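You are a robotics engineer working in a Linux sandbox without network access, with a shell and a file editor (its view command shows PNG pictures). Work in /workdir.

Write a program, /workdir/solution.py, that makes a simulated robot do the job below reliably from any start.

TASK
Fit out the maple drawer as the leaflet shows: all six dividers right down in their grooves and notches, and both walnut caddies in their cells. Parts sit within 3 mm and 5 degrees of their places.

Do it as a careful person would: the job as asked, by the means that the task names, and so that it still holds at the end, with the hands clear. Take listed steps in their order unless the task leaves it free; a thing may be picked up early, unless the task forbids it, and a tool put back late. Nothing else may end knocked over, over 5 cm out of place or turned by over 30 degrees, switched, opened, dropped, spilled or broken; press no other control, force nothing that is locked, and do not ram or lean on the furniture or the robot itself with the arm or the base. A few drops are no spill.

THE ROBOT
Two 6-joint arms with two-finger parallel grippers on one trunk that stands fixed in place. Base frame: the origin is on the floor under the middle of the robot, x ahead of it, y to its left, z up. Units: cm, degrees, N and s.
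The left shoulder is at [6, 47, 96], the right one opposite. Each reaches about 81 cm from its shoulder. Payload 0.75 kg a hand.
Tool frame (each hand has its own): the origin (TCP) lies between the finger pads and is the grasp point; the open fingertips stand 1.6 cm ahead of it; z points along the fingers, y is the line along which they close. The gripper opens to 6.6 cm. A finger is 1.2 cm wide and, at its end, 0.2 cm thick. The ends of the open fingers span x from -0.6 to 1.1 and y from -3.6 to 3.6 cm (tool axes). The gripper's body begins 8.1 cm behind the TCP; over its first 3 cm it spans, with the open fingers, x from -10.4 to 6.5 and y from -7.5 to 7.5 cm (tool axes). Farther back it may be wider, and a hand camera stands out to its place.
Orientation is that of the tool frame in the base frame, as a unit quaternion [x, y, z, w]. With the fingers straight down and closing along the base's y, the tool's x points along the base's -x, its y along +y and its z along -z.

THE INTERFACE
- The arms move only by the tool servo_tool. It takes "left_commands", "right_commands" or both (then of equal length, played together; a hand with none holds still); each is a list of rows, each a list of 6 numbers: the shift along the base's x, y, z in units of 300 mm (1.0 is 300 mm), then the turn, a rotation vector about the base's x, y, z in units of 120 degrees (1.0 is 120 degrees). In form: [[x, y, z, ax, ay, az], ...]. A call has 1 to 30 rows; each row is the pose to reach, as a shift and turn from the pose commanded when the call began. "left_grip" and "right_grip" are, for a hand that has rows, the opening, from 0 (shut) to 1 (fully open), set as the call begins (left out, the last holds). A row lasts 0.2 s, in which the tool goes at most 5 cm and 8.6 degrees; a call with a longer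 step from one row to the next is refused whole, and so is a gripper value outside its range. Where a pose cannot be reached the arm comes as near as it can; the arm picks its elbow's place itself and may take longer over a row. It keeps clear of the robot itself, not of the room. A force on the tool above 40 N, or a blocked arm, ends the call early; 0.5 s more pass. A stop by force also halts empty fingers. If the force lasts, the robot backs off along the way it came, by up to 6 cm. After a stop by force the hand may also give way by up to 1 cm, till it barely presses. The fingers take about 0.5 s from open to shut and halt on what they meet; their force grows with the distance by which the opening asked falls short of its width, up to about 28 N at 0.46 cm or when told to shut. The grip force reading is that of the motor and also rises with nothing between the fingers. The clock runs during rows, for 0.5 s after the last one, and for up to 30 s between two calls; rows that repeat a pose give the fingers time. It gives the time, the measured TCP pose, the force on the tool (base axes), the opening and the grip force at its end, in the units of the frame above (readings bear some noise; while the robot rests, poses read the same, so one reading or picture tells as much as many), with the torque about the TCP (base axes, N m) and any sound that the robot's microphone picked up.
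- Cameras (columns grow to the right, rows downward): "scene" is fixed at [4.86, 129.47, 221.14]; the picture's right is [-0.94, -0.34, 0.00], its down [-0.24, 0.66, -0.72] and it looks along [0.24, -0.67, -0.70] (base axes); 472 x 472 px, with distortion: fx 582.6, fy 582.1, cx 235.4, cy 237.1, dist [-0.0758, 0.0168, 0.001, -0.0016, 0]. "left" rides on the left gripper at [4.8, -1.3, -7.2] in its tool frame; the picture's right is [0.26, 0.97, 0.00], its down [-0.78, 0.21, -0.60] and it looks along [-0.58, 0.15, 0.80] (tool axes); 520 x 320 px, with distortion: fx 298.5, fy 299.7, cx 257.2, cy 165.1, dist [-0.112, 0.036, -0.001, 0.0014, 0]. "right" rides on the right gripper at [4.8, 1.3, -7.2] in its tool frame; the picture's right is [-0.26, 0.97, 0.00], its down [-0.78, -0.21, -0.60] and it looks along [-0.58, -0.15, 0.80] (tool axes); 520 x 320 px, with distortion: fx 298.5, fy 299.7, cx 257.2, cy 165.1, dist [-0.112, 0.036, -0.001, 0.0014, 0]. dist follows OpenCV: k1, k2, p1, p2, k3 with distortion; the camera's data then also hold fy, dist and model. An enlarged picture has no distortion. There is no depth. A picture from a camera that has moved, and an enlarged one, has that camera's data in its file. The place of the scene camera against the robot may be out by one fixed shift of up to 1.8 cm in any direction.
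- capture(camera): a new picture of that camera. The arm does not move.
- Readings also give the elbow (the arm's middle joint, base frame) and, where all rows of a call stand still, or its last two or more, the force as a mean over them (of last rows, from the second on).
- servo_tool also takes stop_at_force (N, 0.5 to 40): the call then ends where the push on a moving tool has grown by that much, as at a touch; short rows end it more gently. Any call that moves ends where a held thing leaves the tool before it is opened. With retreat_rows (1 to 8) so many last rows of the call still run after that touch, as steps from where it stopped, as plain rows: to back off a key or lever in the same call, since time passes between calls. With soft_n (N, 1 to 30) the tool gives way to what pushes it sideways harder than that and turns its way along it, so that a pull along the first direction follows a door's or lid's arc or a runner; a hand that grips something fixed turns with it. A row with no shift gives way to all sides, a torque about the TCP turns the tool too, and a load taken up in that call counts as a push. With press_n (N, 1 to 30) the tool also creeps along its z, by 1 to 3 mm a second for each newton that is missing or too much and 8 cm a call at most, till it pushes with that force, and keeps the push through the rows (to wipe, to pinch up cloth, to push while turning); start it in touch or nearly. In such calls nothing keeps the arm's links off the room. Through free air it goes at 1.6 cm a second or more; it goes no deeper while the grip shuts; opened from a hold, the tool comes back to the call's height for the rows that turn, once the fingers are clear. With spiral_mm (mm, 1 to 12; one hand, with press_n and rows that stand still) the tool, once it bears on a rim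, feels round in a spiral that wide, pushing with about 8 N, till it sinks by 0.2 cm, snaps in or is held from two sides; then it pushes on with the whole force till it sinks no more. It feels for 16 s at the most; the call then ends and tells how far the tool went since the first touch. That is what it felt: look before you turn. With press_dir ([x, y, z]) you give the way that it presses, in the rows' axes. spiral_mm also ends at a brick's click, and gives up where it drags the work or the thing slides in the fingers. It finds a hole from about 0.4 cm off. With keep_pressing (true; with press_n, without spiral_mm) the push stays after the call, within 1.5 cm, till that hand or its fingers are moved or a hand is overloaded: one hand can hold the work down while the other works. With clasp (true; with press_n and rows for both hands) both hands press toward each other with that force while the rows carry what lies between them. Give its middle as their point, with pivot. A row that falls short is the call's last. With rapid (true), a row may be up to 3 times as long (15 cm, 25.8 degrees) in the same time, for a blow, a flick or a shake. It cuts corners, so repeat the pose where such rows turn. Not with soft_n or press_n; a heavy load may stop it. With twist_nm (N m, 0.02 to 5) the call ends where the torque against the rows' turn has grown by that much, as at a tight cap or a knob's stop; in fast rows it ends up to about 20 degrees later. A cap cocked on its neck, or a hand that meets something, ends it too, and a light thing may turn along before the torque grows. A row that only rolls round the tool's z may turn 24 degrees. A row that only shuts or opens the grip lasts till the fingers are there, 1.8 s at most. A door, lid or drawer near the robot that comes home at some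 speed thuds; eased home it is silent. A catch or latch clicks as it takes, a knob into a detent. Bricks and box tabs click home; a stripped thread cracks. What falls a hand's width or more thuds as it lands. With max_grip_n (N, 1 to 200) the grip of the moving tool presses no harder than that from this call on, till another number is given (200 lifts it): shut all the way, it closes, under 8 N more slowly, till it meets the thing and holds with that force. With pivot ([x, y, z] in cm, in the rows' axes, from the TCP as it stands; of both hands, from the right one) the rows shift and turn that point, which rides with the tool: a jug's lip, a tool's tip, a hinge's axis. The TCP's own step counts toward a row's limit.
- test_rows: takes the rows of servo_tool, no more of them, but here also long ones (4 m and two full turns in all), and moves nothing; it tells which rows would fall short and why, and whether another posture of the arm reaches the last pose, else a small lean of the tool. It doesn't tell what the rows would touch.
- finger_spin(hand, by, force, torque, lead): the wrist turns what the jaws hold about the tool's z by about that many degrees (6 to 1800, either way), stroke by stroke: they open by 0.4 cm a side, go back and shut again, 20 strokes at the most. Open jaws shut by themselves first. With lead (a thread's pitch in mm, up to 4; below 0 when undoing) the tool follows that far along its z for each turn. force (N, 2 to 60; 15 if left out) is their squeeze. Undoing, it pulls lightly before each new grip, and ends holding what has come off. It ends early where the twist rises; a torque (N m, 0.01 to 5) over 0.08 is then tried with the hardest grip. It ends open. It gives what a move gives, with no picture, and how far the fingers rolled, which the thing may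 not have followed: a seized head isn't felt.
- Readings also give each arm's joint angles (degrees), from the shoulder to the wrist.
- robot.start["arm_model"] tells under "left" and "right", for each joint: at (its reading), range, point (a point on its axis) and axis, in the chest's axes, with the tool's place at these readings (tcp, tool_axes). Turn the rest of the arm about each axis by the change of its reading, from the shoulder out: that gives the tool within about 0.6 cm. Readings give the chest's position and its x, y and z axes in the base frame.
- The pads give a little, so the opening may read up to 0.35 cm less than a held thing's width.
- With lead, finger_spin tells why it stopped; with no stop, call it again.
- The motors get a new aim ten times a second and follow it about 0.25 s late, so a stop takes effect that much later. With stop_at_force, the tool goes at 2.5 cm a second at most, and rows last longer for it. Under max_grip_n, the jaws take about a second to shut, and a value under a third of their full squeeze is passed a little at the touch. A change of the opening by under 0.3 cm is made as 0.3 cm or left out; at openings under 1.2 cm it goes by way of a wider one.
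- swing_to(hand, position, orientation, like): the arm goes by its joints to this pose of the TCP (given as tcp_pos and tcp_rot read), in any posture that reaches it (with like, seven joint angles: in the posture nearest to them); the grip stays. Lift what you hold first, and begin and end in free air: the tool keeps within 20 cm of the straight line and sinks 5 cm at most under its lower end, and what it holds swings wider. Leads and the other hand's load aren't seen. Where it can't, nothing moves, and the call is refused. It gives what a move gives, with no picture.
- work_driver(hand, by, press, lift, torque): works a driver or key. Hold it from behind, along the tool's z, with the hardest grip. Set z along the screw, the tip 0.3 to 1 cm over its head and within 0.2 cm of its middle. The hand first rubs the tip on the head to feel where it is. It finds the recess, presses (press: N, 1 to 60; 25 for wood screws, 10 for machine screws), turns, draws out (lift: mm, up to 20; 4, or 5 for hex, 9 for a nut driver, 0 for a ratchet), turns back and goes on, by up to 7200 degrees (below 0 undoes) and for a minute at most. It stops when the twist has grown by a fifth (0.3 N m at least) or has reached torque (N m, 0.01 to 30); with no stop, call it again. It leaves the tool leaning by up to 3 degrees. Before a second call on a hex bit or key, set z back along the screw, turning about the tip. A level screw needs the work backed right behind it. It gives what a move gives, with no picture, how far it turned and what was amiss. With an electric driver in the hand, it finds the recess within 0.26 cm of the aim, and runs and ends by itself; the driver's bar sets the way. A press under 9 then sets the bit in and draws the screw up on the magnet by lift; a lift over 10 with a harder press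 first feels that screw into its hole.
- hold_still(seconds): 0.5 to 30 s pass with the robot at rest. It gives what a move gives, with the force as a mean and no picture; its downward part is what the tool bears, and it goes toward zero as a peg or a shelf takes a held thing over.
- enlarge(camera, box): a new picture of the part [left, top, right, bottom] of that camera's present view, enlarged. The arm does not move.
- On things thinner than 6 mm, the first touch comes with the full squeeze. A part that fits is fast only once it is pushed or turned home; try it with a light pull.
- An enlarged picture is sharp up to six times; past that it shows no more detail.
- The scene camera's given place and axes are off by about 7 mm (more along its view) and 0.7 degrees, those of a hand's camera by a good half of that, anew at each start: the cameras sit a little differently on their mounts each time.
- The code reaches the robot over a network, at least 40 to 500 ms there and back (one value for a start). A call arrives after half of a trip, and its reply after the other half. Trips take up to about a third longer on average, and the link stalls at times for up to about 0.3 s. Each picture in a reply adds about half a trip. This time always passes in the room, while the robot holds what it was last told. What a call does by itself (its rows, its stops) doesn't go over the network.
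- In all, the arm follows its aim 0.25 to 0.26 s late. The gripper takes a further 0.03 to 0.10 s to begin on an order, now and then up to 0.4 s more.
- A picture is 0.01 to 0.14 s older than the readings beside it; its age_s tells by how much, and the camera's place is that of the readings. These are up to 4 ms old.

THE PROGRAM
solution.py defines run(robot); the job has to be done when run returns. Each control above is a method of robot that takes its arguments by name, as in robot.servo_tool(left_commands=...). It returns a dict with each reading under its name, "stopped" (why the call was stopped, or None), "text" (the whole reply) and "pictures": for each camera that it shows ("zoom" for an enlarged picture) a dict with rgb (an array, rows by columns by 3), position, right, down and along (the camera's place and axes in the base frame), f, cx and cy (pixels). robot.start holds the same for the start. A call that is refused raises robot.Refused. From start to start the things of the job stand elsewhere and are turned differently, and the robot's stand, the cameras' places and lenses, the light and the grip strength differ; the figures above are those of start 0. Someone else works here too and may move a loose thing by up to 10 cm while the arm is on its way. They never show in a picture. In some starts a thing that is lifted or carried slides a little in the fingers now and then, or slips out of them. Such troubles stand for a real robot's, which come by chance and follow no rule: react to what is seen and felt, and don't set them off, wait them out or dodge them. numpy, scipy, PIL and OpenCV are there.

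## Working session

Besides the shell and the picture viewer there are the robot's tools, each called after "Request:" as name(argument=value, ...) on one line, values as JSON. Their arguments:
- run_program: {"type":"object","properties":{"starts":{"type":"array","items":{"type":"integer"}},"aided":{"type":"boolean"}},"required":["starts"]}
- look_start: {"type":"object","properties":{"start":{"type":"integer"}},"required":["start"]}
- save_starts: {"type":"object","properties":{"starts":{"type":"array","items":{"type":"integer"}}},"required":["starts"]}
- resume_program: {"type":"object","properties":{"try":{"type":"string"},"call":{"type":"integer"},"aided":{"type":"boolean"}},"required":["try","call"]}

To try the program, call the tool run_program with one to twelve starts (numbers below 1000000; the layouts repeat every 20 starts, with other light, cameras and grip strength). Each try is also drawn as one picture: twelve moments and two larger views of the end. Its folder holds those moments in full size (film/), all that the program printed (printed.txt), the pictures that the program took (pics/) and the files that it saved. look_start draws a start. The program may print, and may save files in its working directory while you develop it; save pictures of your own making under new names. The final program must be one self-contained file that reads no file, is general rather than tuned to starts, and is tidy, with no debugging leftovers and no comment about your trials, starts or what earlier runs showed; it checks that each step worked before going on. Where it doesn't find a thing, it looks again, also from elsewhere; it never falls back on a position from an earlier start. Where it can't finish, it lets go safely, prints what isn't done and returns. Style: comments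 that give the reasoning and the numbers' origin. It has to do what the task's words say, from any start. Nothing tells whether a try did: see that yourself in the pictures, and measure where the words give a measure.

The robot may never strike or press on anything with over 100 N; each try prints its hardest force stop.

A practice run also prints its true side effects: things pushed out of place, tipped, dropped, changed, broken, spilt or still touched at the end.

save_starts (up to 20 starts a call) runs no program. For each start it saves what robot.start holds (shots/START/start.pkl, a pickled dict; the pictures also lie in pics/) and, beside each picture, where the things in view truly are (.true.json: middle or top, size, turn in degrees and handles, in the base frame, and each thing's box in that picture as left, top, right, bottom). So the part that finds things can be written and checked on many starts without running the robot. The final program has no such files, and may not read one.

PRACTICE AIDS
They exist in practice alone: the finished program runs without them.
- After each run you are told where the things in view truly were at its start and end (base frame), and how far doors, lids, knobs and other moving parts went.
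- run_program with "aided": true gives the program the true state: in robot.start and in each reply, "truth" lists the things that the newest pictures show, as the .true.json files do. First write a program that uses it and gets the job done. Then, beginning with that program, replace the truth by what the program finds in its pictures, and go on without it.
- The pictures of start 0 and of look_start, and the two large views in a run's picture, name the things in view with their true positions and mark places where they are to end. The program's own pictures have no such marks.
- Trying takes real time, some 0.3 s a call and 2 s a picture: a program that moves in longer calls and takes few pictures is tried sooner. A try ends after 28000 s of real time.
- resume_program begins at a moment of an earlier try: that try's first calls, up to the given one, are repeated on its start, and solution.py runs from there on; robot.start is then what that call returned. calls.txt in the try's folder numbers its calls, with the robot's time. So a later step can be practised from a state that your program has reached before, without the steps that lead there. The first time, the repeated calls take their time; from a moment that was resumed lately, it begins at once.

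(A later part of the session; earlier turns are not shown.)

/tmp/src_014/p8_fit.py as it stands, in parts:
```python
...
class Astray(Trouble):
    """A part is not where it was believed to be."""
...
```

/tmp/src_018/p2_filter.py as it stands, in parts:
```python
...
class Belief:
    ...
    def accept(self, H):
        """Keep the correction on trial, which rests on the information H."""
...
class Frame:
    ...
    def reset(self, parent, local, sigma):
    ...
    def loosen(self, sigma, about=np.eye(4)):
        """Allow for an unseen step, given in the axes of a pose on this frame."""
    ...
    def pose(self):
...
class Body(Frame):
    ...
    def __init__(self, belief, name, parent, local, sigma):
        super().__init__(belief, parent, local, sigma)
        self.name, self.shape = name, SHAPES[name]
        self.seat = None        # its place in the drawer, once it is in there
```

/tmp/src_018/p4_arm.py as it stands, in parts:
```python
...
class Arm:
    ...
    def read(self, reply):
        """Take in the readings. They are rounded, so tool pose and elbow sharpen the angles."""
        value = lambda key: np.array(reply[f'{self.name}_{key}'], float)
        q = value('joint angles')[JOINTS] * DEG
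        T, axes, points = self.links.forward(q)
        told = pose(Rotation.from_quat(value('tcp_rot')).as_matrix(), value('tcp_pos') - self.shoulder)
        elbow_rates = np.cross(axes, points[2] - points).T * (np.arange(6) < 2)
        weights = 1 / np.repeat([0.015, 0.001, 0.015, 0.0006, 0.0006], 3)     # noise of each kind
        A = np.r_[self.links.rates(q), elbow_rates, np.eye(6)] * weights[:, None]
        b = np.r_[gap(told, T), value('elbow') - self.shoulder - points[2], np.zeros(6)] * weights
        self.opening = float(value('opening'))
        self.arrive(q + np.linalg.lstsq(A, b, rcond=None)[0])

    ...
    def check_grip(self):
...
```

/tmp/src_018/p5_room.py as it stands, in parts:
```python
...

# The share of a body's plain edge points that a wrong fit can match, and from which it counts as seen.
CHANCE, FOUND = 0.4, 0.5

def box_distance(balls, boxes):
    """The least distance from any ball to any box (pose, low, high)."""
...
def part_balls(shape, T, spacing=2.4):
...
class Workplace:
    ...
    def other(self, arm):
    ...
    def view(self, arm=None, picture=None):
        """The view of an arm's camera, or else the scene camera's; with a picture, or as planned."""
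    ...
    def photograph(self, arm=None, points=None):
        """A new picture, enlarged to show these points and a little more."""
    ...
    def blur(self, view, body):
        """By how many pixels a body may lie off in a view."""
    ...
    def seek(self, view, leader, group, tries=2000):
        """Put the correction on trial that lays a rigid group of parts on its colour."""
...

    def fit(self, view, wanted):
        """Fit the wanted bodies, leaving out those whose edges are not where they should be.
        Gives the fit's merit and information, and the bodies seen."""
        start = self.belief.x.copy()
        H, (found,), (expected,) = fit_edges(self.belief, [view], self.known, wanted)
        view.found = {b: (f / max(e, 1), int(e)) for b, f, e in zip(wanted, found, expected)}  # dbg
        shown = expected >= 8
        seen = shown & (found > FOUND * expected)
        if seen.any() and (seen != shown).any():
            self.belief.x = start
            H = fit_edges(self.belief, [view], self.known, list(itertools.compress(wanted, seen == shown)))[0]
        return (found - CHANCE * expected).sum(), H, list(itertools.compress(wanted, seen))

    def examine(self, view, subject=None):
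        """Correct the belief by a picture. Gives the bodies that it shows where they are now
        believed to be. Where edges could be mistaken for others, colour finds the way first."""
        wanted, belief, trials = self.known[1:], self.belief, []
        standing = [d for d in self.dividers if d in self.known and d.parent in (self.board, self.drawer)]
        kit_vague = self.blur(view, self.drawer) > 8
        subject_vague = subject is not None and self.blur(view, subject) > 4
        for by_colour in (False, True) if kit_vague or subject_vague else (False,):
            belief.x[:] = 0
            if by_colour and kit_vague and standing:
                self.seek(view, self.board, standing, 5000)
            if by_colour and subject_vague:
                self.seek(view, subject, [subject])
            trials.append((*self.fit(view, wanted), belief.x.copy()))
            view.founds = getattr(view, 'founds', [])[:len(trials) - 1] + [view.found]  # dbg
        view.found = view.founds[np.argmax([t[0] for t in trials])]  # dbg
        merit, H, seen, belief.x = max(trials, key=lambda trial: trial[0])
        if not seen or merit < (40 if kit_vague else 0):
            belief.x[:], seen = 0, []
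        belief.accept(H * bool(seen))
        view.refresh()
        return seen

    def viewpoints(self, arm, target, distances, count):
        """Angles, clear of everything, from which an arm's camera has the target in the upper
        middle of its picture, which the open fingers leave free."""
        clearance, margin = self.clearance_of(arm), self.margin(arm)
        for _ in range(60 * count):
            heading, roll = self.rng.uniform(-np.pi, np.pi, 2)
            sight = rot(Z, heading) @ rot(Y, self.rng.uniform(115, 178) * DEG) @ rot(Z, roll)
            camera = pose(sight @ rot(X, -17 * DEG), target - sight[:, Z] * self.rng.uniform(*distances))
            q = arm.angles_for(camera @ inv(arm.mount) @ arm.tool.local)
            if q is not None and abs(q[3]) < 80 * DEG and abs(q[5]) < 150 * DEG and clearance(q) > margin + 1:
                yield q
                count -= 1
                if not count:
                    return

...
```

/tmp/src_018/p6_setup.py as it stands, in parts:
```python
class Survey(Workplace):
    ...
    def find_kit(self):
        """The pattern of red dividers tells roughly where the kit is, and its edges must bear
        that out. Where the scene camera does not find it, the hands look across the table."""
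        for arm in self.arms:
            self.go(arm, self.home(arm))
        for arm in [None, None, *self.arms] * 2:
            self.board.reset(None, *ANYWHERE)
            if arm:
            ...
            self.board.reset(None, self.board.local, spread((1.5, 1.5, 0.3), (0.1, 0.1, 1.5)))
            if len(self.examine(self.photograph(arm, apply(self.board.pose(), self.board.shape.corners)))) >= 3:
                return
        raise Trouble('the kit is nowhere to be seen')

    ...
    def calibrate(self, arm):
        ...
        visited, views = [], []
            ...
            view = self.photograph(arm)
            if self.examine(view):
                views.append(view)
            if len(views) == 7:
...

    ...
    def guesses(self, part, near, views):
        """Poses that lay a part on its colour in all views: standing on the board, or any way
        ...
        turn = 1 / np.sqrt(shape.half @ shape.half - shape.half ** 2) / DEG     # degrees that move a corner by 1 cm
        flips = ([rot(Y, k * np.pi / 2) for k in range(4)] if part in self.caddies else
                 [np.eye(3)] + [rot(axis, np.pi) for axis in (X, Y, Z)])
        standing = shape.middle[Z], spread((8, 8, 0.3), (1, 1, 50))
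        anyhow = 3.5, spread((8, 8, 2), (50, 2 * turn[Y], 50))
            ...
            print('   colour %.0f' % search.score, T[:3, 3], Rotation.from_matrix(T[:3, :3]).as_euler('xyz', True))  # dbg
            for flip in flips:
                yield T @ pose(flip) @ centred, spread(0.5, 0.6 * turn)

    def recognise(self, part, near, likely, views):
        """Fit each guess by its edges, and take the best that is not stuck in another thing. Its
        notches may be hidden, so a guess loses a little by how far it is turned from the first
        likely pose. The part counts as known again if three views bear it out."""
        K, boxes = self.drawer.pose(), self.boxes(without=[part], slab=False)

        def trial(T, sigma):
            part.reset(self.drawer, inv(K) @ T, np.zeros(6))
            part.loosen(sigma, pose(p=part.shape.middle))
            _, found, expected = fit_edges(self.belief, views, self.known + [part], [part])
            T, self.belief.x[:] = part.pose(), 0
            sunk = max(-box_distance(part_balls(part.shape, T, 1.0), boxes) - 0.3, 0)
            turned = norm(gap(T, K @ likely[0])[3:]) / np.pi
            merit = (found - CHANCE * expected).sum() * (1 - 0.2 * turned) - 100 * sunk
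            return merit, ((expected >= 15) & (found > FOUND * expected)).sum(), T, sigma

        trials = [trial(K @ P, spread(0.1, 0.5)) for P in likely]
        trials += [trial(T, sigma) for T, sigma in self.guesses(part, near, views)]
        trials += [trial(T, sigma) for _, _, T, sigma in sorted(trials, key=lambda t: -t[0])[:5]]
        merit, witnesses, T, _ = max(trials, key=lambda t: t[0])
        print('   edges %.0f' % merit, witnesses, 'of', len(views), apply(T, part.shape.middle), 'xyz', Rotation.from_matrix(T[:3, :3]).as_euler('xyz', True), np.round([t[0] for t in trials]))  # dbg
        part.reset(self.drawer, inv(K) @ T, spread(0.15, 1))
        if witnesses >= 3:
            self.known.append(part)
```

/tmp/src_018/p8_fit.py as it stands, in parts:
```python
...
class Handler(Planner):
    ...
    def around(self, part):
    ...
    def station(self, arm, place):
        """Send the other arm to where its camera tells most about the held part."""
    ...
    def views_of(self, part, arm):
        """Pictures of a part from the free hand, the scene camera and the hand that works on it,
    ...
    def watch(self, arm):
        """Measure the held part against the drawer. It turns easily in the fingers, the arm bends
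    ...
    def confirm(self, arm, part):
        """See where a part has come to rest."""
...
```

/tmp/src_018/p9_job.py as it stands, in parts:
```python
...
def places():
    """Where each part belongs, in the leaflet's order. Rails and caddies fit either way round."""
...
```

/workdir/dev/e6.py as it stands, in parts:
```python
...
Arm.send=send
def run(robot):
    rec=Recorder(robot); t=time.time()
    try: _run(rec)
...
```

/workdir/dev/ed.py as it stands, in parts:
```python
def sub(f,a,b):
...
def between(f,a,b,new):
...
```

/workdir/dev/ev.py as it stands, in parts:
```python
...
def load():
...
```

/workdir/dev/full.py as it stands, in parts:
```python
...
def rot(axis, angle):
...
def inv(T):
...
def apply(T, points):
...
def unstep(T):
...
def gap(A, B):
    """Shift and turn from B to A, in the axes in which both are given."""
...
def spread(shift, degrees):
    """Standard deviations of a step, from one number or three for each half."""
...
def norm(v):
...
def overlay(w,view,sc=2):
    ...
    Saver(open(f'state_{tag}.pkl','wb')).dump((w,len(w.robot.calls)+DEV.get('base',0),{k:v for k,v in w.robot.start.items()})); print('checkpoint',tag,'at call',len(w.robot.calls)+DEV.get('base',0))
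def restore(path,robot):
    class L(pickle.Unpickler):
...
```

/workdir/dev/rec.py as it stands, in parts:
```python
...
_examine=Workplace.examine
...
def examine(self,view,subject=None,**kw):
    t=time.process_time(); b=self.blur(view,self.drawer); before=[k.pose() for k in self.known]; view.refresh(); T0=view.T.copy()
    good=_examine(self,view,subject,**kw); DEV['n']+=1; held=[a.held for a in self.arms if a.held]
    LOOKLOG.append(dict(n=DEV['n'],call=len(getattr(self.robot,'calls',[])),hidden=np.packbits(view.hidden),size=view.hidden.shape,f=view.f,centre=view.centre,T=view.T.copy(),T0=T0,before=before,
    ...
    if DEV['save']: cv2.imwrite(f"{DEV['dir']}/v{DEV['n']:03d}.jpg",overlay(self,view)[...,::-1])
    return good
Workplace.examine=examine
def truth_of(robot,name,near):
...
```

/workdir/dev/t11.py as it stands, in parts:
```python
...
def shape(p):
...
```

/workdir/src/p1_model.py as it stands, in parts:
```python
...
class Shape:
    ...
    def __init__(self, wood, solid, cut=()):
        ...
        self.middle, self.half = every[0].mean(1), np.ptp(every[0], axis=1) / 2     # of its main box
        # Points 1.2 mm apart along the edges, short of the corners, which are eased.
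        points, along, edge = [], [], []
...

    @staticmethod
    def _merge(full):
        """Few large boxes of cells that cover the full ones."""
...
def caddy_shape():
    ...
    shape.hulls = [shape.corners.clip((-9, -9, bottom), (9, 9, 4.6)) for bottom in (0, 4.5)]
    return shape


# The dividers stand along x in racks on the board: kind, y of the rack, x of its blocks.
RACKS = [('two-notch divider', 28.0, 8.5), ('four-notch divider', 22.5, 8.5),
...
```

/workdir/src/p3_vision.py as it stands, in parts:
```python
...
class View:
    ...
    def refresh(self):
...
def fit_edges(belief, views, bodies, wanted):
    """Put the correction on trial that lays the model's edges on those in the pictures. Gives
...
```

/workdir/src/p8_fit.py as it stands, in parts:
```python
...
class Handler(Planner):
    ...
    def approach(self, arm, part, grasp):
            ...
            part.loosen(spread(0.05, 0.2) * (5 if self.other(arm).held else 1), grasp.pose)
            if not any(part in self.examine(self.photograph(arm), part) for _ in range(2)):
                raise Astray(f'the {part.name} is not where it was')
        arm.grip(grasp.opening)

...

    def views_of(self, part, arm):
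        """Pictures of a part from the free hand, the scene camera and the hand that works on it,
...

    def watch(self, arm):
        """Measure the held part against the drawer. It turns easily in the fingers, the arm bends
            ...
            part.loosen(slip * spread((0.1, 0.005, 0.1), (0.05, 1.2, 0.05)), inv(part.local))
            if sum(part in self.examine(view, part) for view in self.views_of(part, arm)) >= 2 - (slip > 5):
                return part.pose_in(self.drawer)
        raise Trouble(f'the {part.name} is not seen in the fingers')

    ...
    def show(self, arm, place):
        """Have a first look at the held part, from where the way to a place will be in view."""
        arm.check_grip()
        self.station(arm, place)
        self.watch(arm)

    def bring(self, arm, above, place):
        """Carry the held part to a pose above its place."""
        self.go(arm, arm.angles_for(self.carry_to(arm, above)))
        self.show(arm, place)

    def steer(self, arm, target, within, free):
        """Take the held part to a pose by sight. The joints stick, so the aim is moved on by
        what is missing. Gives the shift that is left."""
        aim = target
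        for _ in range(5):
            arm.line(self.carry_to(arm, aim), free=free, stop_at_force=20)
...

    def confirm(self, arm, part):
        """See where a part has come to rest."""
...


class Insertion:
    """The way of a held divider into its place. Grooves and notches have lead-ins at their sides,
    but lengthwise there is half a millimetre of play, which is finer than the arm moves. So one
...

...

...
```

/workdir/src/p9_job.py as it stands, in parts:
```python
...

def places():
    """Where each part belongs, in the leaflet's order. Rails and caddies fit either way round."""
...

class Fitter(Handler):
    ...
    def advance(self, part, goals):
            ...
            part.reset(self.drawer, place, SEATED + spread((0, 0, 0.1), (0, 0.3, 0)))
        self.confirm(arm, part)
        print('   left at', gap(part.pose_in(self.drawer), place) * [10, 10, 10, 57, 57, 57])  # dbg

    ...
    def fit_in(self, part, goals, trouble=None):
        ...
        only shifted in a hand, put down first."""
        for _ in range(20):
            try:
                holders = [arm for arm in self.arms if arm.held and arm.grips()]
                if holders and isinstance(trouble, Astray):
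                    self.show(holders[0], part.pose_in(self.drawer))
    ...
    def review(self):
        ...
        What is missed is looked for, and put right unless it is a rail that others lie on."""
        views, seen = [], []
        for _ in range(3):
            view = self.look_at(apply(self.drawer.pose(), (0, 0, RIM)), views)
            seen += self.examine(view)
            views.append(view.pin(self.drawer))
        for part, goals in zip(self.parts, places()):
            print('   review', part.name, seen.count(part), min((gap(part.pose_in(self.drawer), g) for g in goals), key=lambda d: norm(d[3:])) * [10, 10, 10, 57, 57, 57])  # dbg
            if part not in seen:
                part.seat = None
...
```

```bash
cd /workdir/dev; python3 - <<'EOF'
from ed import *
# votes
sub('p5_room.py',"""# The share of a body's plain edge points that a wrong fit can match, and from which it counts as seen.
CHANCE, FOUND = 0.4, 0.5""","""# A right fit finds about 0.75 of a body's edge points in a picture, and a wrong one 0.2.
FOUND = 0.5""")
between('p5_room.py',"    def fit(self, view","    def viewpoints",'''    def fit(self, view, wanted):
        """Fit the wanted bodies, leaving out those whose edges are not where they should be. Gives
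        the fit's merit and information, and a vote on each body: +1 seen, -1 missed, 0 hidden."""
        start = self.belief.x.copy()
        H, (found,), (expected,) = fit_edges(self.belief, [view], self.known, wanted)
        view.found = {b: (f / max(e, 1), int(e)) for b, f, e in zip(wanted, found, expected)}  # dbg
        votes = np.sign(found - FOUND * expected) * (expected >= 12)
        if votes.min() < 0 < votes.max():
            self.belief.x = start
            H = fit_edges(self.belief, [view], self.known, list(itertools.compress(wanted, votes >= 0)))[0]
        return (found - FOUND * expected).sum(), H, votes

    def examine(self, view, subject=None):
        """Correct the belief by a picture, and give its votes by body. Where edges could be
        mistaken for others, colour finds the way first, and more of them have to fit."""
        wanted, belief, trials = self.known[1:], self.belief, []
        standing = [d for d in self.dividers if d in self.known and d.parent in (self.board, self.drawer)]
        kit_vague = self.blur(view, self.drawer) > 8
        subject_vague = subject is not None and self.blur(view, subject) > 4
        for by_colour in (False, True) if kit_vague or subject_vague else (False,):
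            belief.x[:] = 0
            if by_colour and kit_vague and standing:
                self.seek(view, self.board, standing, 5000)
            if by_colour and subject_vague:
                self.seek(view, subject, [subject])
            trials.append((*self.fit(view, wanted), belief.x.copy()))
            view.founds = getattr(view, 'founds', [])[:len(trials) - 1] + [view.found]  # dbg
        view.found = view.founds[np.argmax([t[0] for t in trials])]  # dbg
        merit, H, votes, belief.x = max(trials, key=lambda trial: trial[0])
        if votes.max() < 1 or merit < (60 if kit_vague else 0):
            belief.x[:], H, votes = 0, 0 * H, np.minimum(votes, 0)
        belief.accept(H)
        view.refresh()
        return collections.Counter(dict(zip(wanted, votes)))

    def try_out(self, part, views):
        """The merit of a part's pose in some views, the pose as fitted, and how many views bear
        it out. The belief stays as it is."""
        _, found, expected = fit_edges(self.belief, views, list(dict.fromkeys(self.known + [part])), [part])
        T, self.belief.x[:] = part.pose(), 0
        return (found - FOUND * expected).sum(), T, ((expected >= 20) & (found > FOUND * expected)).sum()

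''')
sub('p6_setup.py',"""            if len(self.examine(self.photograph(arm, apply(self.board.pose(), self.board.shape.corners)))) >= 3:
""","""            if self.examine(self.photograph(arm, apply(self.board.pose(), self.board.shape.corners))).total() >= 3:
""")
sub('p6_setup.py',"            if self.examine(view):\n","            if self.examine(view)[self.drawer] > 0:\n")
sub('p6_setup.py',"""        flips = ([rot(Y, k * np.pi / 2) for k in range(4)] if part in self.caddies else
                 [np.eye(3)] + [rot(axis, np.pi) for axis in (X, Y, Z)])
""","")
sub('p6_setup.py',"""            for flip in flips:
                yield T @ pose(flip) @ centred,""","""            for flip in shape.flips:
                yield T @ centred @ flip,""")
between('p6_setup.py',"    def recognise(self",None,'''    def recognise(self, part, near, likely, views):
        """Fit each guess by its edges, and take the best that is not stuck in another thing. Its
        notches may be hidden, so a guess loses a little by how far it is turned from the first
        likely pose. The part counts as known again if three views bear it out."""
        K, boxes = self.drawer.pose(), self.boxes(without=[part], slab=False)

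        def trial(T, sigma):
            part.reset(self.drawer, inv(K) @ T, np.zeros(6))
            part.loosen(sigma, pose(p=part.shape.middle))
            merit, T, witnesses = self.try_out(part, views)
            sunk = max(-box_distance(part_balls(part.shape, T, 1.0), boxes) - 0.3, 0)
            return merit - 100 * sunk - 3 * norm(gap(T, K @ likely[0])[3:]), witnesses, T, sigma

        trials = [trial(K @ P, spread(0.1, 0.5)) for P in likely]
        trials += [trial(T, sigma) for T, sigma in self.guesses(part, near, views)]
        trials += [trial(T, sigma) for _, _, T, sigma in sorted(trials, key=lambda t: -t[0])[:5]]
        merit, witnesses, T, _ = max(trials, key=lambda t: t[0])
        print('   edges %.0f' % merit, witnesses, 'of', len(views), apply(T, part.shape.middle), 'xyz', Rotation.from_matrix(T[:3, :3]).as_euler('xyz', True), np.round([t[0] for t in trials]))  # dbg
        part.reset(self.drawer, inv(K) @ T, spread(0.15, 1))
        part.unmoved = norm(gap(T, K @ likely[0]) / spread(0.4, 4)) < 1
        if witnesses >= 3:
            self.known.append(part)
''')
sub('p1_model.py',"""        # Points 1.2 mm apart""","""        self.flips = self._about_middle([np.eye(3)] + [rot(axis, np.pi) for axis in (X, Y, Z)])     # alike in outline
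        # Points 1.2 mm apart""")
sub('p1_model.py',"""    @staticmethod
    def _merge""","""    def _about_middle(self, turns):
        return [pose(R, self.middle - R @ self.middle) for R in turns]

    @staticmethod
    def _merge""")
sub('p1_model.py',"""    return shape


# The dividers stand""","""    shape.flips = shape.about_middle([rot(Y, k * np.pi / 2) for k in range(4)])
    return shape


# The dividers stand""")
s=open('/workdir/src/p1_model.py').read().replace('_about_middle','about_middle'); open('/workdir/src/p1_model.py','w').write(s)
sub('p2_filter.py',"""in there
""","""in there
        self.unmoved = False    # whether a search has just found it where it was thought to be
""")
sub('p8_fit.py',"""            if not any(part in self.examine(self.photograph(arm), part) for _ in range(2)):
                raise Astray(f'the {part.name} is not where it was')
""","""            if not any(self.examine(self.photograph(arm), part)[part] > 0 for _ in range(2)) and not part.unmoved:
                raise Astray(f'the {part.name} is not where it was')
        part.unmoved = False
""")
sub('p8_fit.py',"""            if sum(part in self.examine(view, part) for view in self.views_of(part, arm)) >= 2 - (slip > 5):
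""","""            if self.sees(part, arm):
""")
between('p8_fit.py',"    def views_of(self","    def watch",'''    def sees(self, part, arm):
        """Look at a part with the free hand, the scene camera and the hand that works on it; each
        tells least about the direction of its own sight. True if more see it than miss it."""
        views = (self.photograph(camera, self.around(part) if camera is not arm else None)
                 for camera in (self.other(arm), None, arm))
        return sum(self.examine(view, part)[part] for view in views) > 0

''')
sub('p8_fit.py',"""        \"\"\"Have a first look at the held part, from where the way to a place will be in view.\"\"\"
        arm.check_grip()
        self.station(arm, place)
        self.watch(arm)
""","""        \"\"\"Have a first look at the held part, from where the way to a place will be in view.
        Its notches may have been hidden where it lay; now they tell which way round it is.\"\"\"
        arm.check_grip()
        self.station(arm, place)
        part, merits = arm.held, []
        views = [self.photograph(camera, self.around(part)) for camera in (self.other(arm), None)]
        ways = [part.local @ flip for flip in part.shape.flips]
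        for part.local in ways:
            merits.append(self.try_out(part, views)[0] - 8 * bool(merits))      # a notch is worth 15 to 30
        print('   flips', np.round(merits))  # dbg
        part.local = ways[np.argmax(merits)]
        if np.argmax(merits):
            raise Astray(f'the {part.name} is held another way round')
        self.watch(arm)
""")
between('p8_fit.py',"    def confirm(self","\nclass Insertion",'')
sub('p9_job.py',"        self.confirm(arm, part)\n","""        if not self.sees(part, arm):
            raise Astray(f'the {part.name} is not where it was left')
""")
sub('p9_job.py',"views, seen = [], []","views, votes = [], collections.Counter()")
sub('p9_job.py',"seen += self.examine(view)","votes.update(self.examine(view))")
sub('p9_job.py',"seen.count(part)","votes[part]")
sub('p9_job.py',"if part not in seen:","if votes[part] <= 0:")
sub('p4_arm.py',"        self.opening = float(value('opening'))\n","        self.opening, self.time = float(value('opening')), float(reply['time_s'])\n")
sub('p9_job.py',"""        for _ in range(20):
            try:""","""        for _ in range(20):
            if self.arms[0].time > PATIENCE:
                break
            try:""")
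sub('p9_job.py',"def places():","PATIENCE = 7200     # seconds; the job takes about 1000 without mishaps\n\n\ndef places():")
s=open('rec.py').read()
s=s.replace("good=_examine(self,view,subject,**kw);","votes=_examine(self,view,subject,**kw); good=[k for k,v in votes.items() if v>0];").replace("    return good\n","    return votes\n")
s=s.replace("""def run(robot):
    rec=""","""import builtins
def print(*a,**k):
    with open('dbg.txt','a') as f: builtins.print(*a,file=f,**{x:y for x,y in k.items() if x!='flush'})
    if str(a[0] if a else '').startswith(('Trying','Giving','Not in','The drawer','real','CAPPED','While')): builtins.print(*a)
def run(robot):
    rec=""") if False else s
open('rec.py','w').write(s)
s=open('e6.py').read()
s=s.replace("def run(robot):\n","""import builtins
def print(*a,**k):
    with open('dbg.txt','a') as f: builtins.print(*a,file=f)
    if str(a[0] if a else '').startswith(('Trying','Giving','Not in','The drawer','real','CAPPED','While')): builtins.print(*a)
def run(robot):
""")
open('e6.py','w').write(s)
EOF
./build.sh rec.py e6.py; python3 -c "
import pickle; s=pickle.load(open('/workdir/runs/018_start6/log.pkl','rb')); print(s['start'].keys()); print(s['calls'][0][2].keys()); import sys; print(sys.version)"; ls ../runs/018_*/rec_*.pkl | wc -l; grep -l rec_ t3*.py
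```

```text
dict_keys(['stopped', 'text', 'time_s', 'left_tcp_pos', 'left_tcp_rot', 'left_force', 'left_wrist_torque', 'left_opening', 'left_gripper_force', 'left_joint angles', 'left_elbow', 'right_tcp_pos', 'right_tcp_rot', 'right_force', 'right_wrist_torque', 'right_opening', 'right_gripper_force', 'right_joint angles', 'right_elbow', 'chest position', 'chest axes', 'truth', 'pictures', 'arm_model'])
dict_keys(['stopped', 'text', 'time_s', 'left_tcp_pos', 'left_tcp_rot', 'left_force', 'left_wrist_torque', 'left_opening', 'left_gripper_force', 'left_joint angles', 'left_elbow', 'right_tcp_pos', 'right_tcp_rot', 'right_force', 'right_wrist_torque', 'right_opening', 'right_gripper_force', 'right_joint angles', 'right_elbow', 'chest position', 'chest axes', 'truth', 'pictures'])
3.13.15 (main, Aug  5 2026, 12:25:43) [GCC 15.3.0]
92
```

```bash
cd /workdir/dev; cat > t43.py <<'EOF'
# recognise on saved states
import sys, glob, io, contextlib
import full as M
from full import *
class Dummy: calls=[]
for f in sys.argv[1:]:
    r=Dummy(); r.start=None
    (w,part,near,likely,views,truth),_=restore(f,r)
    if part in w.known: w.known.remove(part)
    buf=io.StringIO()
    with contextlib.redirect_stdout(buf): w.recognise(part,near,likely,views)
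    line=[l for l in buf.getvalue().splitlines() if 'edges' in l][0]
    c=apply(part.pose(),part.shape.middle); ts=[t for tr in truth for t in tr if part.name.replace(' divider','') in t['name']]
    t=min(ts,key=lambda t:norm(np.array(t['centre'])-c)) if ts else None
    print(f[-22:],part.name[:5],line[:75],'|',t and (t['centre'],t['yaw'],t['tilt']),flush=True)
EOF
sed -i 's/^def restore(path,robot):/def restore(path,robot):/' rec.py
(python3 t43.py $(ls -v ../runs/018_start57/rec_*.pkl) > /tmp/a.txt 2>&1 & python3 t43.py $(ls -v ../runs/018_start{16,19,25,34,47}/rec_*.pkl) ../runs/018_start21/rec_{3,4,5,6,7,8}.pkl > /tmp/b.txt 2>&1; wait); cat /tmp/a.txt /tmp/b.txt
```

```text
/018_start57/rec_3.pkl short    edges 30 3 of 3 [33.85 13.58 78.29] xyz [-0.14  1.58 49.26] [ 27. -33.   | ([33.2, 13.5, 78.3], 50.0, 0)
/018_start57/rec_4.pkl short    edges 41 4 of 4 [33.04 12.67 78.31] xyz [  -0.08   -0.16 -130.41] [ 36.  | ([33.2, 13.5, 78.3], 50.0, 0)
/018_start57/rec_5.pkl short    edges 68 5 of 5 [33.05 12.66 78.31] xyz [ 0.02 -0.06 49.77] [ 49. -59.   | ([33.2, 13.5, 78.3], 50.0, 0)
/018_start57/rec_6.pkl short    edges 70 5 of 6 [33.04 12.63 78.32] xyz [-0.02  0.   49.85] [ 46. -65.   | ([33.2, 13.5, 78.3], 50.0, 0)
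/018_start57/rec_7.pkl short    edges 63 5 of 6 [33.07 12.64 78.29] xyz [ 0.26  0.25 49.65] [ 52. -64.   | ([33.2, 13.5, 78.3], 50.0, 0)
/018_start57/rec_8.pkl short    edges 63 5 of 6 [33.08 12.63 78.27] xyz [ 0.05  0.21 49.56] [ 41. -61.   | ([33.2, 13.5, 78.3], 50.0, 0)
/018_start57/rec_9.pkl short    edges 51 3 of 6 [33.05 12.58 78.27] xyz [ 0.37  0.26 49.63] [    9.   -8 | ([33.2, 13.5, 78.3], 50.0, 0)
018_start57/rec_10.pkl short    edges 53 3 of 6 [33.07 12.57 78.27] xyz [ 0.16  0.2  49.5 ] [ 16. -93.   | ([33.2, 13.5, 78.3], 50.0, 0)
018_start57/rec_11.pkl short    edges 61 4 of 6 [33.05 12.57 78.28] xyz [ 0.25  0.19 49.58] [ 31. -94.   | ([33.2, 13.5, 78.3], 50.0, 0)
018_start57/rec_12.pkl short    edges 30 2 of 3 [33.27 12.25 78.24] xyz [-7.8   1.43 49.45] [ 30. -44.   | ([33.2, 13.5, 78.3], 50.0, 0)
018_start57/rec_13.pkl short    edges 40 3 of 4 [33.02 12.51 78.29] xyz [ 0.36  0.2  49.78] [ 37. -57.   | ([33.2, 13.5, 78.3], 50.0, 0)
018_start57/rec_14.pkl short    edges 52 4 of 5 [33.05 12.53 78.3 ] xyz [ 0.19  0.04 49.65] [ 45. -55.   | ([33.2, 13.5, 78.3], 50.0, 0)
018_start57/rec_15.pkl short    edges 51 4 of 6 [33.05 12.48 78.29] xyz [-0.37  0.21 49.6 ] [ 45. -57. - | ([33.2, 13.5, 78.3], 50.0, 0)
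018_start57/rec_16.pkl short    edges 51 4 of 6 [33.03 12.5  78.28] xyz [ 0.29  0.16 49.62] [ 45. -61.   | ([33.2, 13.5, 78.3], 50.0, 0)
018_start57/rec_17.pkl short    edges 58 5 of 6 [33.04 12.48 78.3 ] xyz [-0.06 -0.37 49.55] [ 48. -89.   | ([33.2, 13.5, 78.3], 50.0, 0)
018_start57/rec_18.pkl short    edges 54 4 of 6 [33.05 12.45 78.28] xyz [-0.36  0.16 49.42] [ 46. -96.   | ([33.2, 13.5, 78.3], 50.0, 0)
018_start57/rec_19.pkl short    edges 59 4 of 6 [33.06 12.46 78.27] xyz [-0.08  0.08 49.63] [ 57. -80.   | ([33.2, 13.5, 78.3], 50.0, 0)
018_start57/rec_20.pkl short    edges 63 5 of 6 [33.07 12.44 78.27] xyz [-0.09  0.11 49.66] [ 59. -69.   | ([33.2, 13.5, 78.3], 50.0, 0)
018_start57/rec_21.pkl short    edges 27 3 of 3 [33.05 12.37 78.31] xyz [ 0.23  0.32 49.7 ] [ -4. -44.   | ([33.2, 13.5, 78.3], 50.0, 0)
018_start57/rec_22.pkl short    edges 38 3 of 4 [33.06 12.38 78.3 ] xyz [ 0.17  0.27 49.6 ] [-15. -51.   | ([33.2, 13.5, 78.3], 50.0, 0)
018_start57/rec_23.pkl short    edges 51 4 of 5 [33.09 12.41 78.29] xyz [ 0.03 -0.04 49.54] [ -5. -73.   | ([33.2, 13.5, 78.3], 50.0, 0)
018_start57/rec_24.pkl short    edges 33 3 of 3 [32.81 24.21 79.98] xyz [ 179.65   20.56 -179.5 ] [-33.  | ([34.4, 23.6, 79.9], 180.0, 159)
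018_start57/rec_25.pkl short    edges 24 3 of 3 [32.8  24.27 79.99] xyz [ 179.65   20.18 -179.8 ] [ 23.  | ([34.4, 23.6, 79.9], 180.0, 159)
018_start57/rec_26.pkl short    edges 51 3 of 3 [32.77 24.31 79.98] xyz [ 179.97   20.5  -179.77] [ 49.  | ([34.4, 23.6, 79.9], 180.0, 159)
018_start57/rec_27.pkl short    edges 32 2 of 3 [32.8  24.35 79.9 ] xyz [ 178.72   19.56 -179.99] [ 32.  | ([34.4, 23.6, 79.9], 180.0, 159)
018_start57/rec_28.pkl short    edges 49 3 of 4 [32.79 24.37 79.96] xyz [ 178.72   19.86 -179.96] [ 49.  | ([34.4, 23.6, 79.9], 180.0, 159)
018_start57/rec_29.pkl short    edges 34 3 of 3 [32.77 24.34 79.88] xyz [ 179.8    20.19 -179.79] [ 33.  | ([34.4, 23.6, 79.9], 180.0, 159)
/018_start16/rec_3.pkl short    edges 35 2 of 3 [42.81  2.85 78.4 ] xyz [-0.23 -0.1  50.13] [ 35. -31.   | ([42.6, 3.7, 78.3], 50.0, 0)
/018_start16/rec_4.pkl short    edges 49 3 of 4 [42.82  2.84 78.43] xyz [-0.24  0.11 50.1 ] [ 48. -44.   | ([42.6, 3.7, 78.3], 50.0, 0)
/018_start16/rec_5.pkl short    edges 66 4 of 5 [42.82  2.84 78.44] xyz [-0.21 -0.02 50.06] [ 65. -49.   | ([42.6, 3.7, 78.3], 50.0, 0)
/018_start16/rec_6.pkl short    edges 74 5 of 6 [42.79  2.83 78.43] xyz [ 0.06  0.01 50.1 ] [ 74. -61.   | ([42.6, 3.7, 78.3], 50.0, 0)
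/018_start16/rec_7.pkl short    edges 73 5 of 6 [42.79  2.83 78.42] xyz [-0.05 -0.03 50.12] [ 73. -61.   | ([42.6, 3.7, 78.3], 50.0, 0)
/018_start16/rec_8.pkl short    edges 83 6 of 6 [42.78  2.84 78.42] xyz [-0.01  0.07 50.05] [ 82. -66.   | ([42.6, 3.7, 78.3], 50.0, 0)
/018_start16/rec_9.pkl short    edges 76 6 of 6 [42.77  2.84 78.41] xyz [ 0.17 -0.04 50.11] [ 75. -64.   | ([42.6, 3.7, 78.3], 50.0, 0)
018_start16/rec_10.pkl short    edges 47 3 of 3 [42.76  2.86 78.43] xyz [-0.07 -0.07 50.33] [ 47. -48.   | ([42.6, 3.7, 78.3], 50.0, 0)
018_start16/rec_11.pkl short    edges 58 4 of 4 [42.75  2.84 78.42] xyz [-0.1   0.   50.33] [ 58. -59.   | ([42.6, 3.7, 78.3], 50.0, 0)
018_start16/rec_12.pkl caddy    edges 57 3 of 3 [38.18 37.82 77.62] xyz [-0.2  -0.1   4.18] [-136.   -3. | ([37.9, 38.7, 78.0], -86.0, 0)
018_start16/rec_13.pkl short    edges 37 3 of 3 [34.17 -7.59 78.57] xyz [0.98 0.27 0.43] [36. 36. 37. 25 | ([34.0, -6.7, 78.3], 0.0, 1)
/018_start19/rec_3.pkl cross    edges 110 3 of 3 [37.84  8.22 78.28] xyz [-0.36 -0.07 80.06] [109. -79.  | ([37.5, 8.6, 78.3], 80.0, 0)
/018_start19/rec_4.pkl short    edges 34 2 of 3 [37.66  8.1  78.22] xyz [  -0.32   -0.32 -130.19] [ 34.  | ([37.4, 8.6, 78.3], -130.0, 0)
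/018_start19/rec_5.pkl short    edges 47 3 of 4 [37.67  8.11 78.23] xyz [  -0.2    -0.13 -130.21] [ 46.  | ([37.4, 8.6, 78.3], -130.0, 0)
/018_start19/rec_6.pkl short    edges 59 4 of 5 [37.69  8.11 78.23] xyz [  -0.05    0.01 -130.22] [ 53.  | ([37.4, 8.6, 78.3], -130.0, 0)
/018_start19/rec_7.pkl short    edges 72 5 of 6 [37.7   8.08 78.22] xyz [   0.11    0.06 -130.27] [ 67.  | ([37.4, 8.6, 78.3], -130.0, 0)
/018_start19/rec_8.pkl short    edges 73 5 of 6 [37.71  8.06 78.21] xyz [   0.46    0.16 -130.12] [ 73.  | ([37.4, 8.6, 78.3], -130.0, 0)
/018_start19/rec_9.pkl short    edges 85 6 of 6 [37.72  8.07 78.21] xyz [   0.51    0.23 -130.14] [ 85.  | ([37.4, 8.6, 78.3], -130.0, 0)
018_start19/rec_10.pkl caddy    edges 85 3 of 3 [25.37 42.53 77.37] xyz [-0.38  0.28 -8.64] [-146.   -4. | ([25.0, 43.1, 78.0], -99.0, 0)
018_start19/rec_11.pkl short    edges 41 3 of 3 [29.35 18.   78.17] xyz [-0.61  0.04 -0.04] [40. 40. 40. | ([29.0, 18.7, 78.3], 0.0, 0)
018_start19/rec_12.pkl short    edges 50 4 of 4 [29.35 18.   78.15] xyz [-0.4   0.01  0.08] [49. 49. 49. | ([29.0, 18.7, 78.3], 0.0, 0)
018_start19/rec_13.pkl short    edges 61 5 of 5 [29.35 18.   78.15] xyz [-0.34  0.17 -0.03] [61. 61. 61. | ([29.0, 18.7, 78.3], 0.0, 0)
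/018_start25/rec_3.pkl cross    edges 54 3 of 3 [ 39.5  -21.28  76.39] xyz [79.92  0.16 -0.08] [-151.  - | ([38.9, -21.0, 76.4], 0.0, 82)
/018_start25/rec_4.pkl cross    edges 102 3 of 3 [ 39.36 -24.69  76.7 ] xyz [90.05  0.09  8.32] [-95.  3 | ([38.7, -24.3, 76.7], 8.0, 90)
/018_start25/rec_5.pkl short    edges -51 0 of 3 [ 29.58 -11.87  77.95] xyz [-0.73 -0.15 -0.05] [  -87.  | ([34.7, -19.9, 77.7], -3.0, 0)
/018_start25/rec_6.pkl short    edges -58 0 of 4 [ 29.6  -11.79  77.97] xyz [-0.42 -0.13 -0.15] [ -103.  | ([34.7, -19.9, 77.7], -3.0, 0)
/018_start25/rec_7.pkl short    edges -70 0 of 5 [ 29.6  -11.83  77.98] xyz [-0.65 -0.22  0.16] [ -132.  | ([34.7, -19.9, 77.7], -3.0, 0)
/018_start25/rec_8.pkl short    edges -70 0 of 6 [ 29.59 -11.8   78.  ] xyz [-0.48  0.19 -0.17] [ -152.  | ([34.7, -19.9, 77.7], -3.0, 0)
/018_start25/rec_9.pkl short    edges -75 0 of 6 [ 29.5  -11.8   78.01] xyz [-0.29  0.25 -0.08] [ -102.  | ([34.7, -19.9, 77.7], -3.0, 0)
018_start25/rec_10.pkl short    edges -79 0 of 6 [ 28.81 -11.78  77.95] xyz [-0.03 -0.18  0.01] [ -102.  | ([34.7, -19.9, 77.7], -3.0, 0)
018_start25/rec_11.pkl short    edges 45 4 of 6 [ 35.46 -20.04  77.53] xyz [-0.03 -0.31 -2.61] [  -86.   | ([34.7, -19.9, 77.7], -3.0, 0)
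018_start25/rec_12.pkl short    edges 42 2 of 3 [ 35.47 -22.95  75.38] xyz [88.7   0.16 -2.32] [-21.  42 | ([34.6, -22.8, 75.5], -2.0, 90)
018_start25/rec_13.pkl short    edges 64 3 of 4 [ 35.45 -22.96  75.38] xyz [90.08 -0.39 -2.46] [-37.  35 | ([34.6, -22.8, 75.5], -2.0, 90)
018_start25/rec_14.pkl short    edges 41 3 of 3 [ 37.3  -24.45  75.34] xyz [90.98  0.12 -1.99] [-39.  12 | ([36.5, -24.3, 75.5], -2.0, 90)
/018_start34/rec_3.pkl caddy    edges 78 3 of 3 [42.5  45.69 78.28] xyz [ -0.33  -0.2  -68.08] [-120.    | ([43.1, 46.3, 78.0], 21.0, 0)
/018_start47/rec_3.pkl cross    edges 100 3 of 3 [42.59  8.89 78.37] xyz [-0.6   0.06 80.34] [ 100.  -99 | ([42.4, 8.7, 78.3], 80.0, 0)
/018_start47/rec_4.pkl cross    edges 82 3 of 3 [42.54  8.85 78.48] xyz [ 0.35 -0.04 80.43] [   72.   -9 | ([42.4, 8.7, 78.3], 80.0, 0)
/018_start47/rec_5.pkl cross    edges 98 3 of 3 [38.19 11.48 81.26] xyz [ 179.97   -0.08 -177.98] [ 93.  | ([41.5, 13.5, 80.8], -180.0, 180)
/018_start21/rec_3.pkl caddy    edges 77 4 of 4 [33.68 36.76 77.46] xyz [-0.18 -0.53 60.2 ] [-197.   76. | ([33.3, 36.6, 78.0], 150.0, 0)
/018_start21/rec_4.pkl caddy    edges 92 4 of 4 [57.62 36.03 77.47] xyz [  0.38  -0.16 -58.83] [-202.    | ([57.2, 36.0, 78.0], -149.0, 0)
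/018_start21/rec_5.pkl cross    edges 105 3 of 3 [ 41.19 -28.57  78.32] xyz [ 0.21 -0.06  0.65] [-144.   | ([41.2, -29.4, 77.7], 0.0, 0)
/018_start21/rec_6.pkl short    edges 34 2 of 3 [42.23 -0.5  79.11] xyz [  0.26  -0.83 -48.93] [ 33. -28 | ([42.5, -1.5, 78.3], -50.0, 0)
/018_start21/rec_7.pkl short    edges 52 3 of 4 [42.22 -0.5  79.11] xyz [  0.43  -0.56 -49.14] [ 51. -32 | ([42.5, -1.5, 78.3], -50.0, 0)
/018_start21/rec_8.pkl short    edges 29 2 of 3 [42.28 -0.5  79.06] xyz [ -0.35  -0.49 -49.62] [ 23. -17 | ([42.5, -1.5, 78.3], -50.0, 0)
```

```bash
cd /workdir/dev; cat > t44.py <<'EOF'
# overlay of recognise on saved states
import sys, glob, io, contextlib
import full as M
from full import *
class Dummy: calls=[]
n=0
for f in sys.argv[1:]:
    r=Dummy(); r.start=None
    (w,part,near,likely,views,truth),_=restore(f,r)
    if part in w.known: w.known.remove(part)
    w.recognise(part,near,likely,views); print('drawer',unstep(w.drawer.pose()))
    if part not in w.known: w.known.append(part)
    for v in views[:3]: cv2.imwrite(f'/tmp/o{n}.jpg',overlay(w,v)[...,::-1]); n+=1
EOF
rm -f /tmp/o?.jpg; python3 t44.py ../runs/018_start47/rec_5.pkl ../runs/018_start57/rec_{26,3}.pkl | cut -c1-250; python3 mont.py 3 /tmp/m1.jpg /tmp/o?.jpg
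```

```text
   colour 110 [38.22 11.43 81.38] [-0.3  -0.23  1.99]
   colour 105 [38.06 11.43 81.44] [-1.17  0.11  1.77]
   colour 101 [38.04 11.41 81.31] [-1.27 -0.01  1.91]
   colour 99 [38.23 11.43 81.43] [-0.12  0.15  2.05]
   edges 98 3 of 3 [38.19 11.48 81.26] xyz [ 179.97   -0.08 -177.98] [ 93. -50.  96.  63.  96.  76.  96.  62.  96.  78.  98.  62.  97.  76.  96.  63.  96.  77.  98.  98.  97.  96.  96.]
drawer [38.41  6.38 75.7   0.   -0.    0.04]
   colour 50 [32.85 24.29 80.32] [ -0.79 -18.93   0.33]
   colour 47 [32.71 24.33 80.47] [  0.05 -18.46  -0.32]
   colour 47 [32.84 24.35 80.41] [  0.91 -20.44  -1.12]
   colour 46 [32.8  24.36 80.37] [ -0.16 -20.55  -0.81]
   edges 51 3 of 3 [32.77 24.31 79.98] xyz [ 179.97   20.5  -179.77] [ 49. -28.  29.  16.  50.  29.  28.  16.  51.  29.  28.  16.  51.  30.  29.  16.  51.  30.  51.  51.  50.  51.  50.]
drawer [39.92 14.21 75.21  0.    0.    0.01]
   colour 29 [33.79 13.43 78.79] [ -2.45 -12.21  53.76]
   colour 29 [33.63 13.18 78.7 ] [-1.88 -9.96 54.53]
   colour 29 [33.68 13.27 78.87] [ -2.34 -13.56  53.28]
   colour 29 [33.68 13.36 78.7 ] [ -1.57 -12.85  54.38]
   edges 30 3 of 3 [33.85 13.58 78.29] xyz [-0.14  1.58 49.26] [ 27. -33.  -9. -13.  21.  29. -13.  14.  22.  29. -15.  14.  21.  29. -17.   7.  21.  29.  28.  28.  28.  28.  30.]
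drawer [41.39 12.61 75.14 -0.   -0.   -0.  ]
```

View /tmp/m1.jpg

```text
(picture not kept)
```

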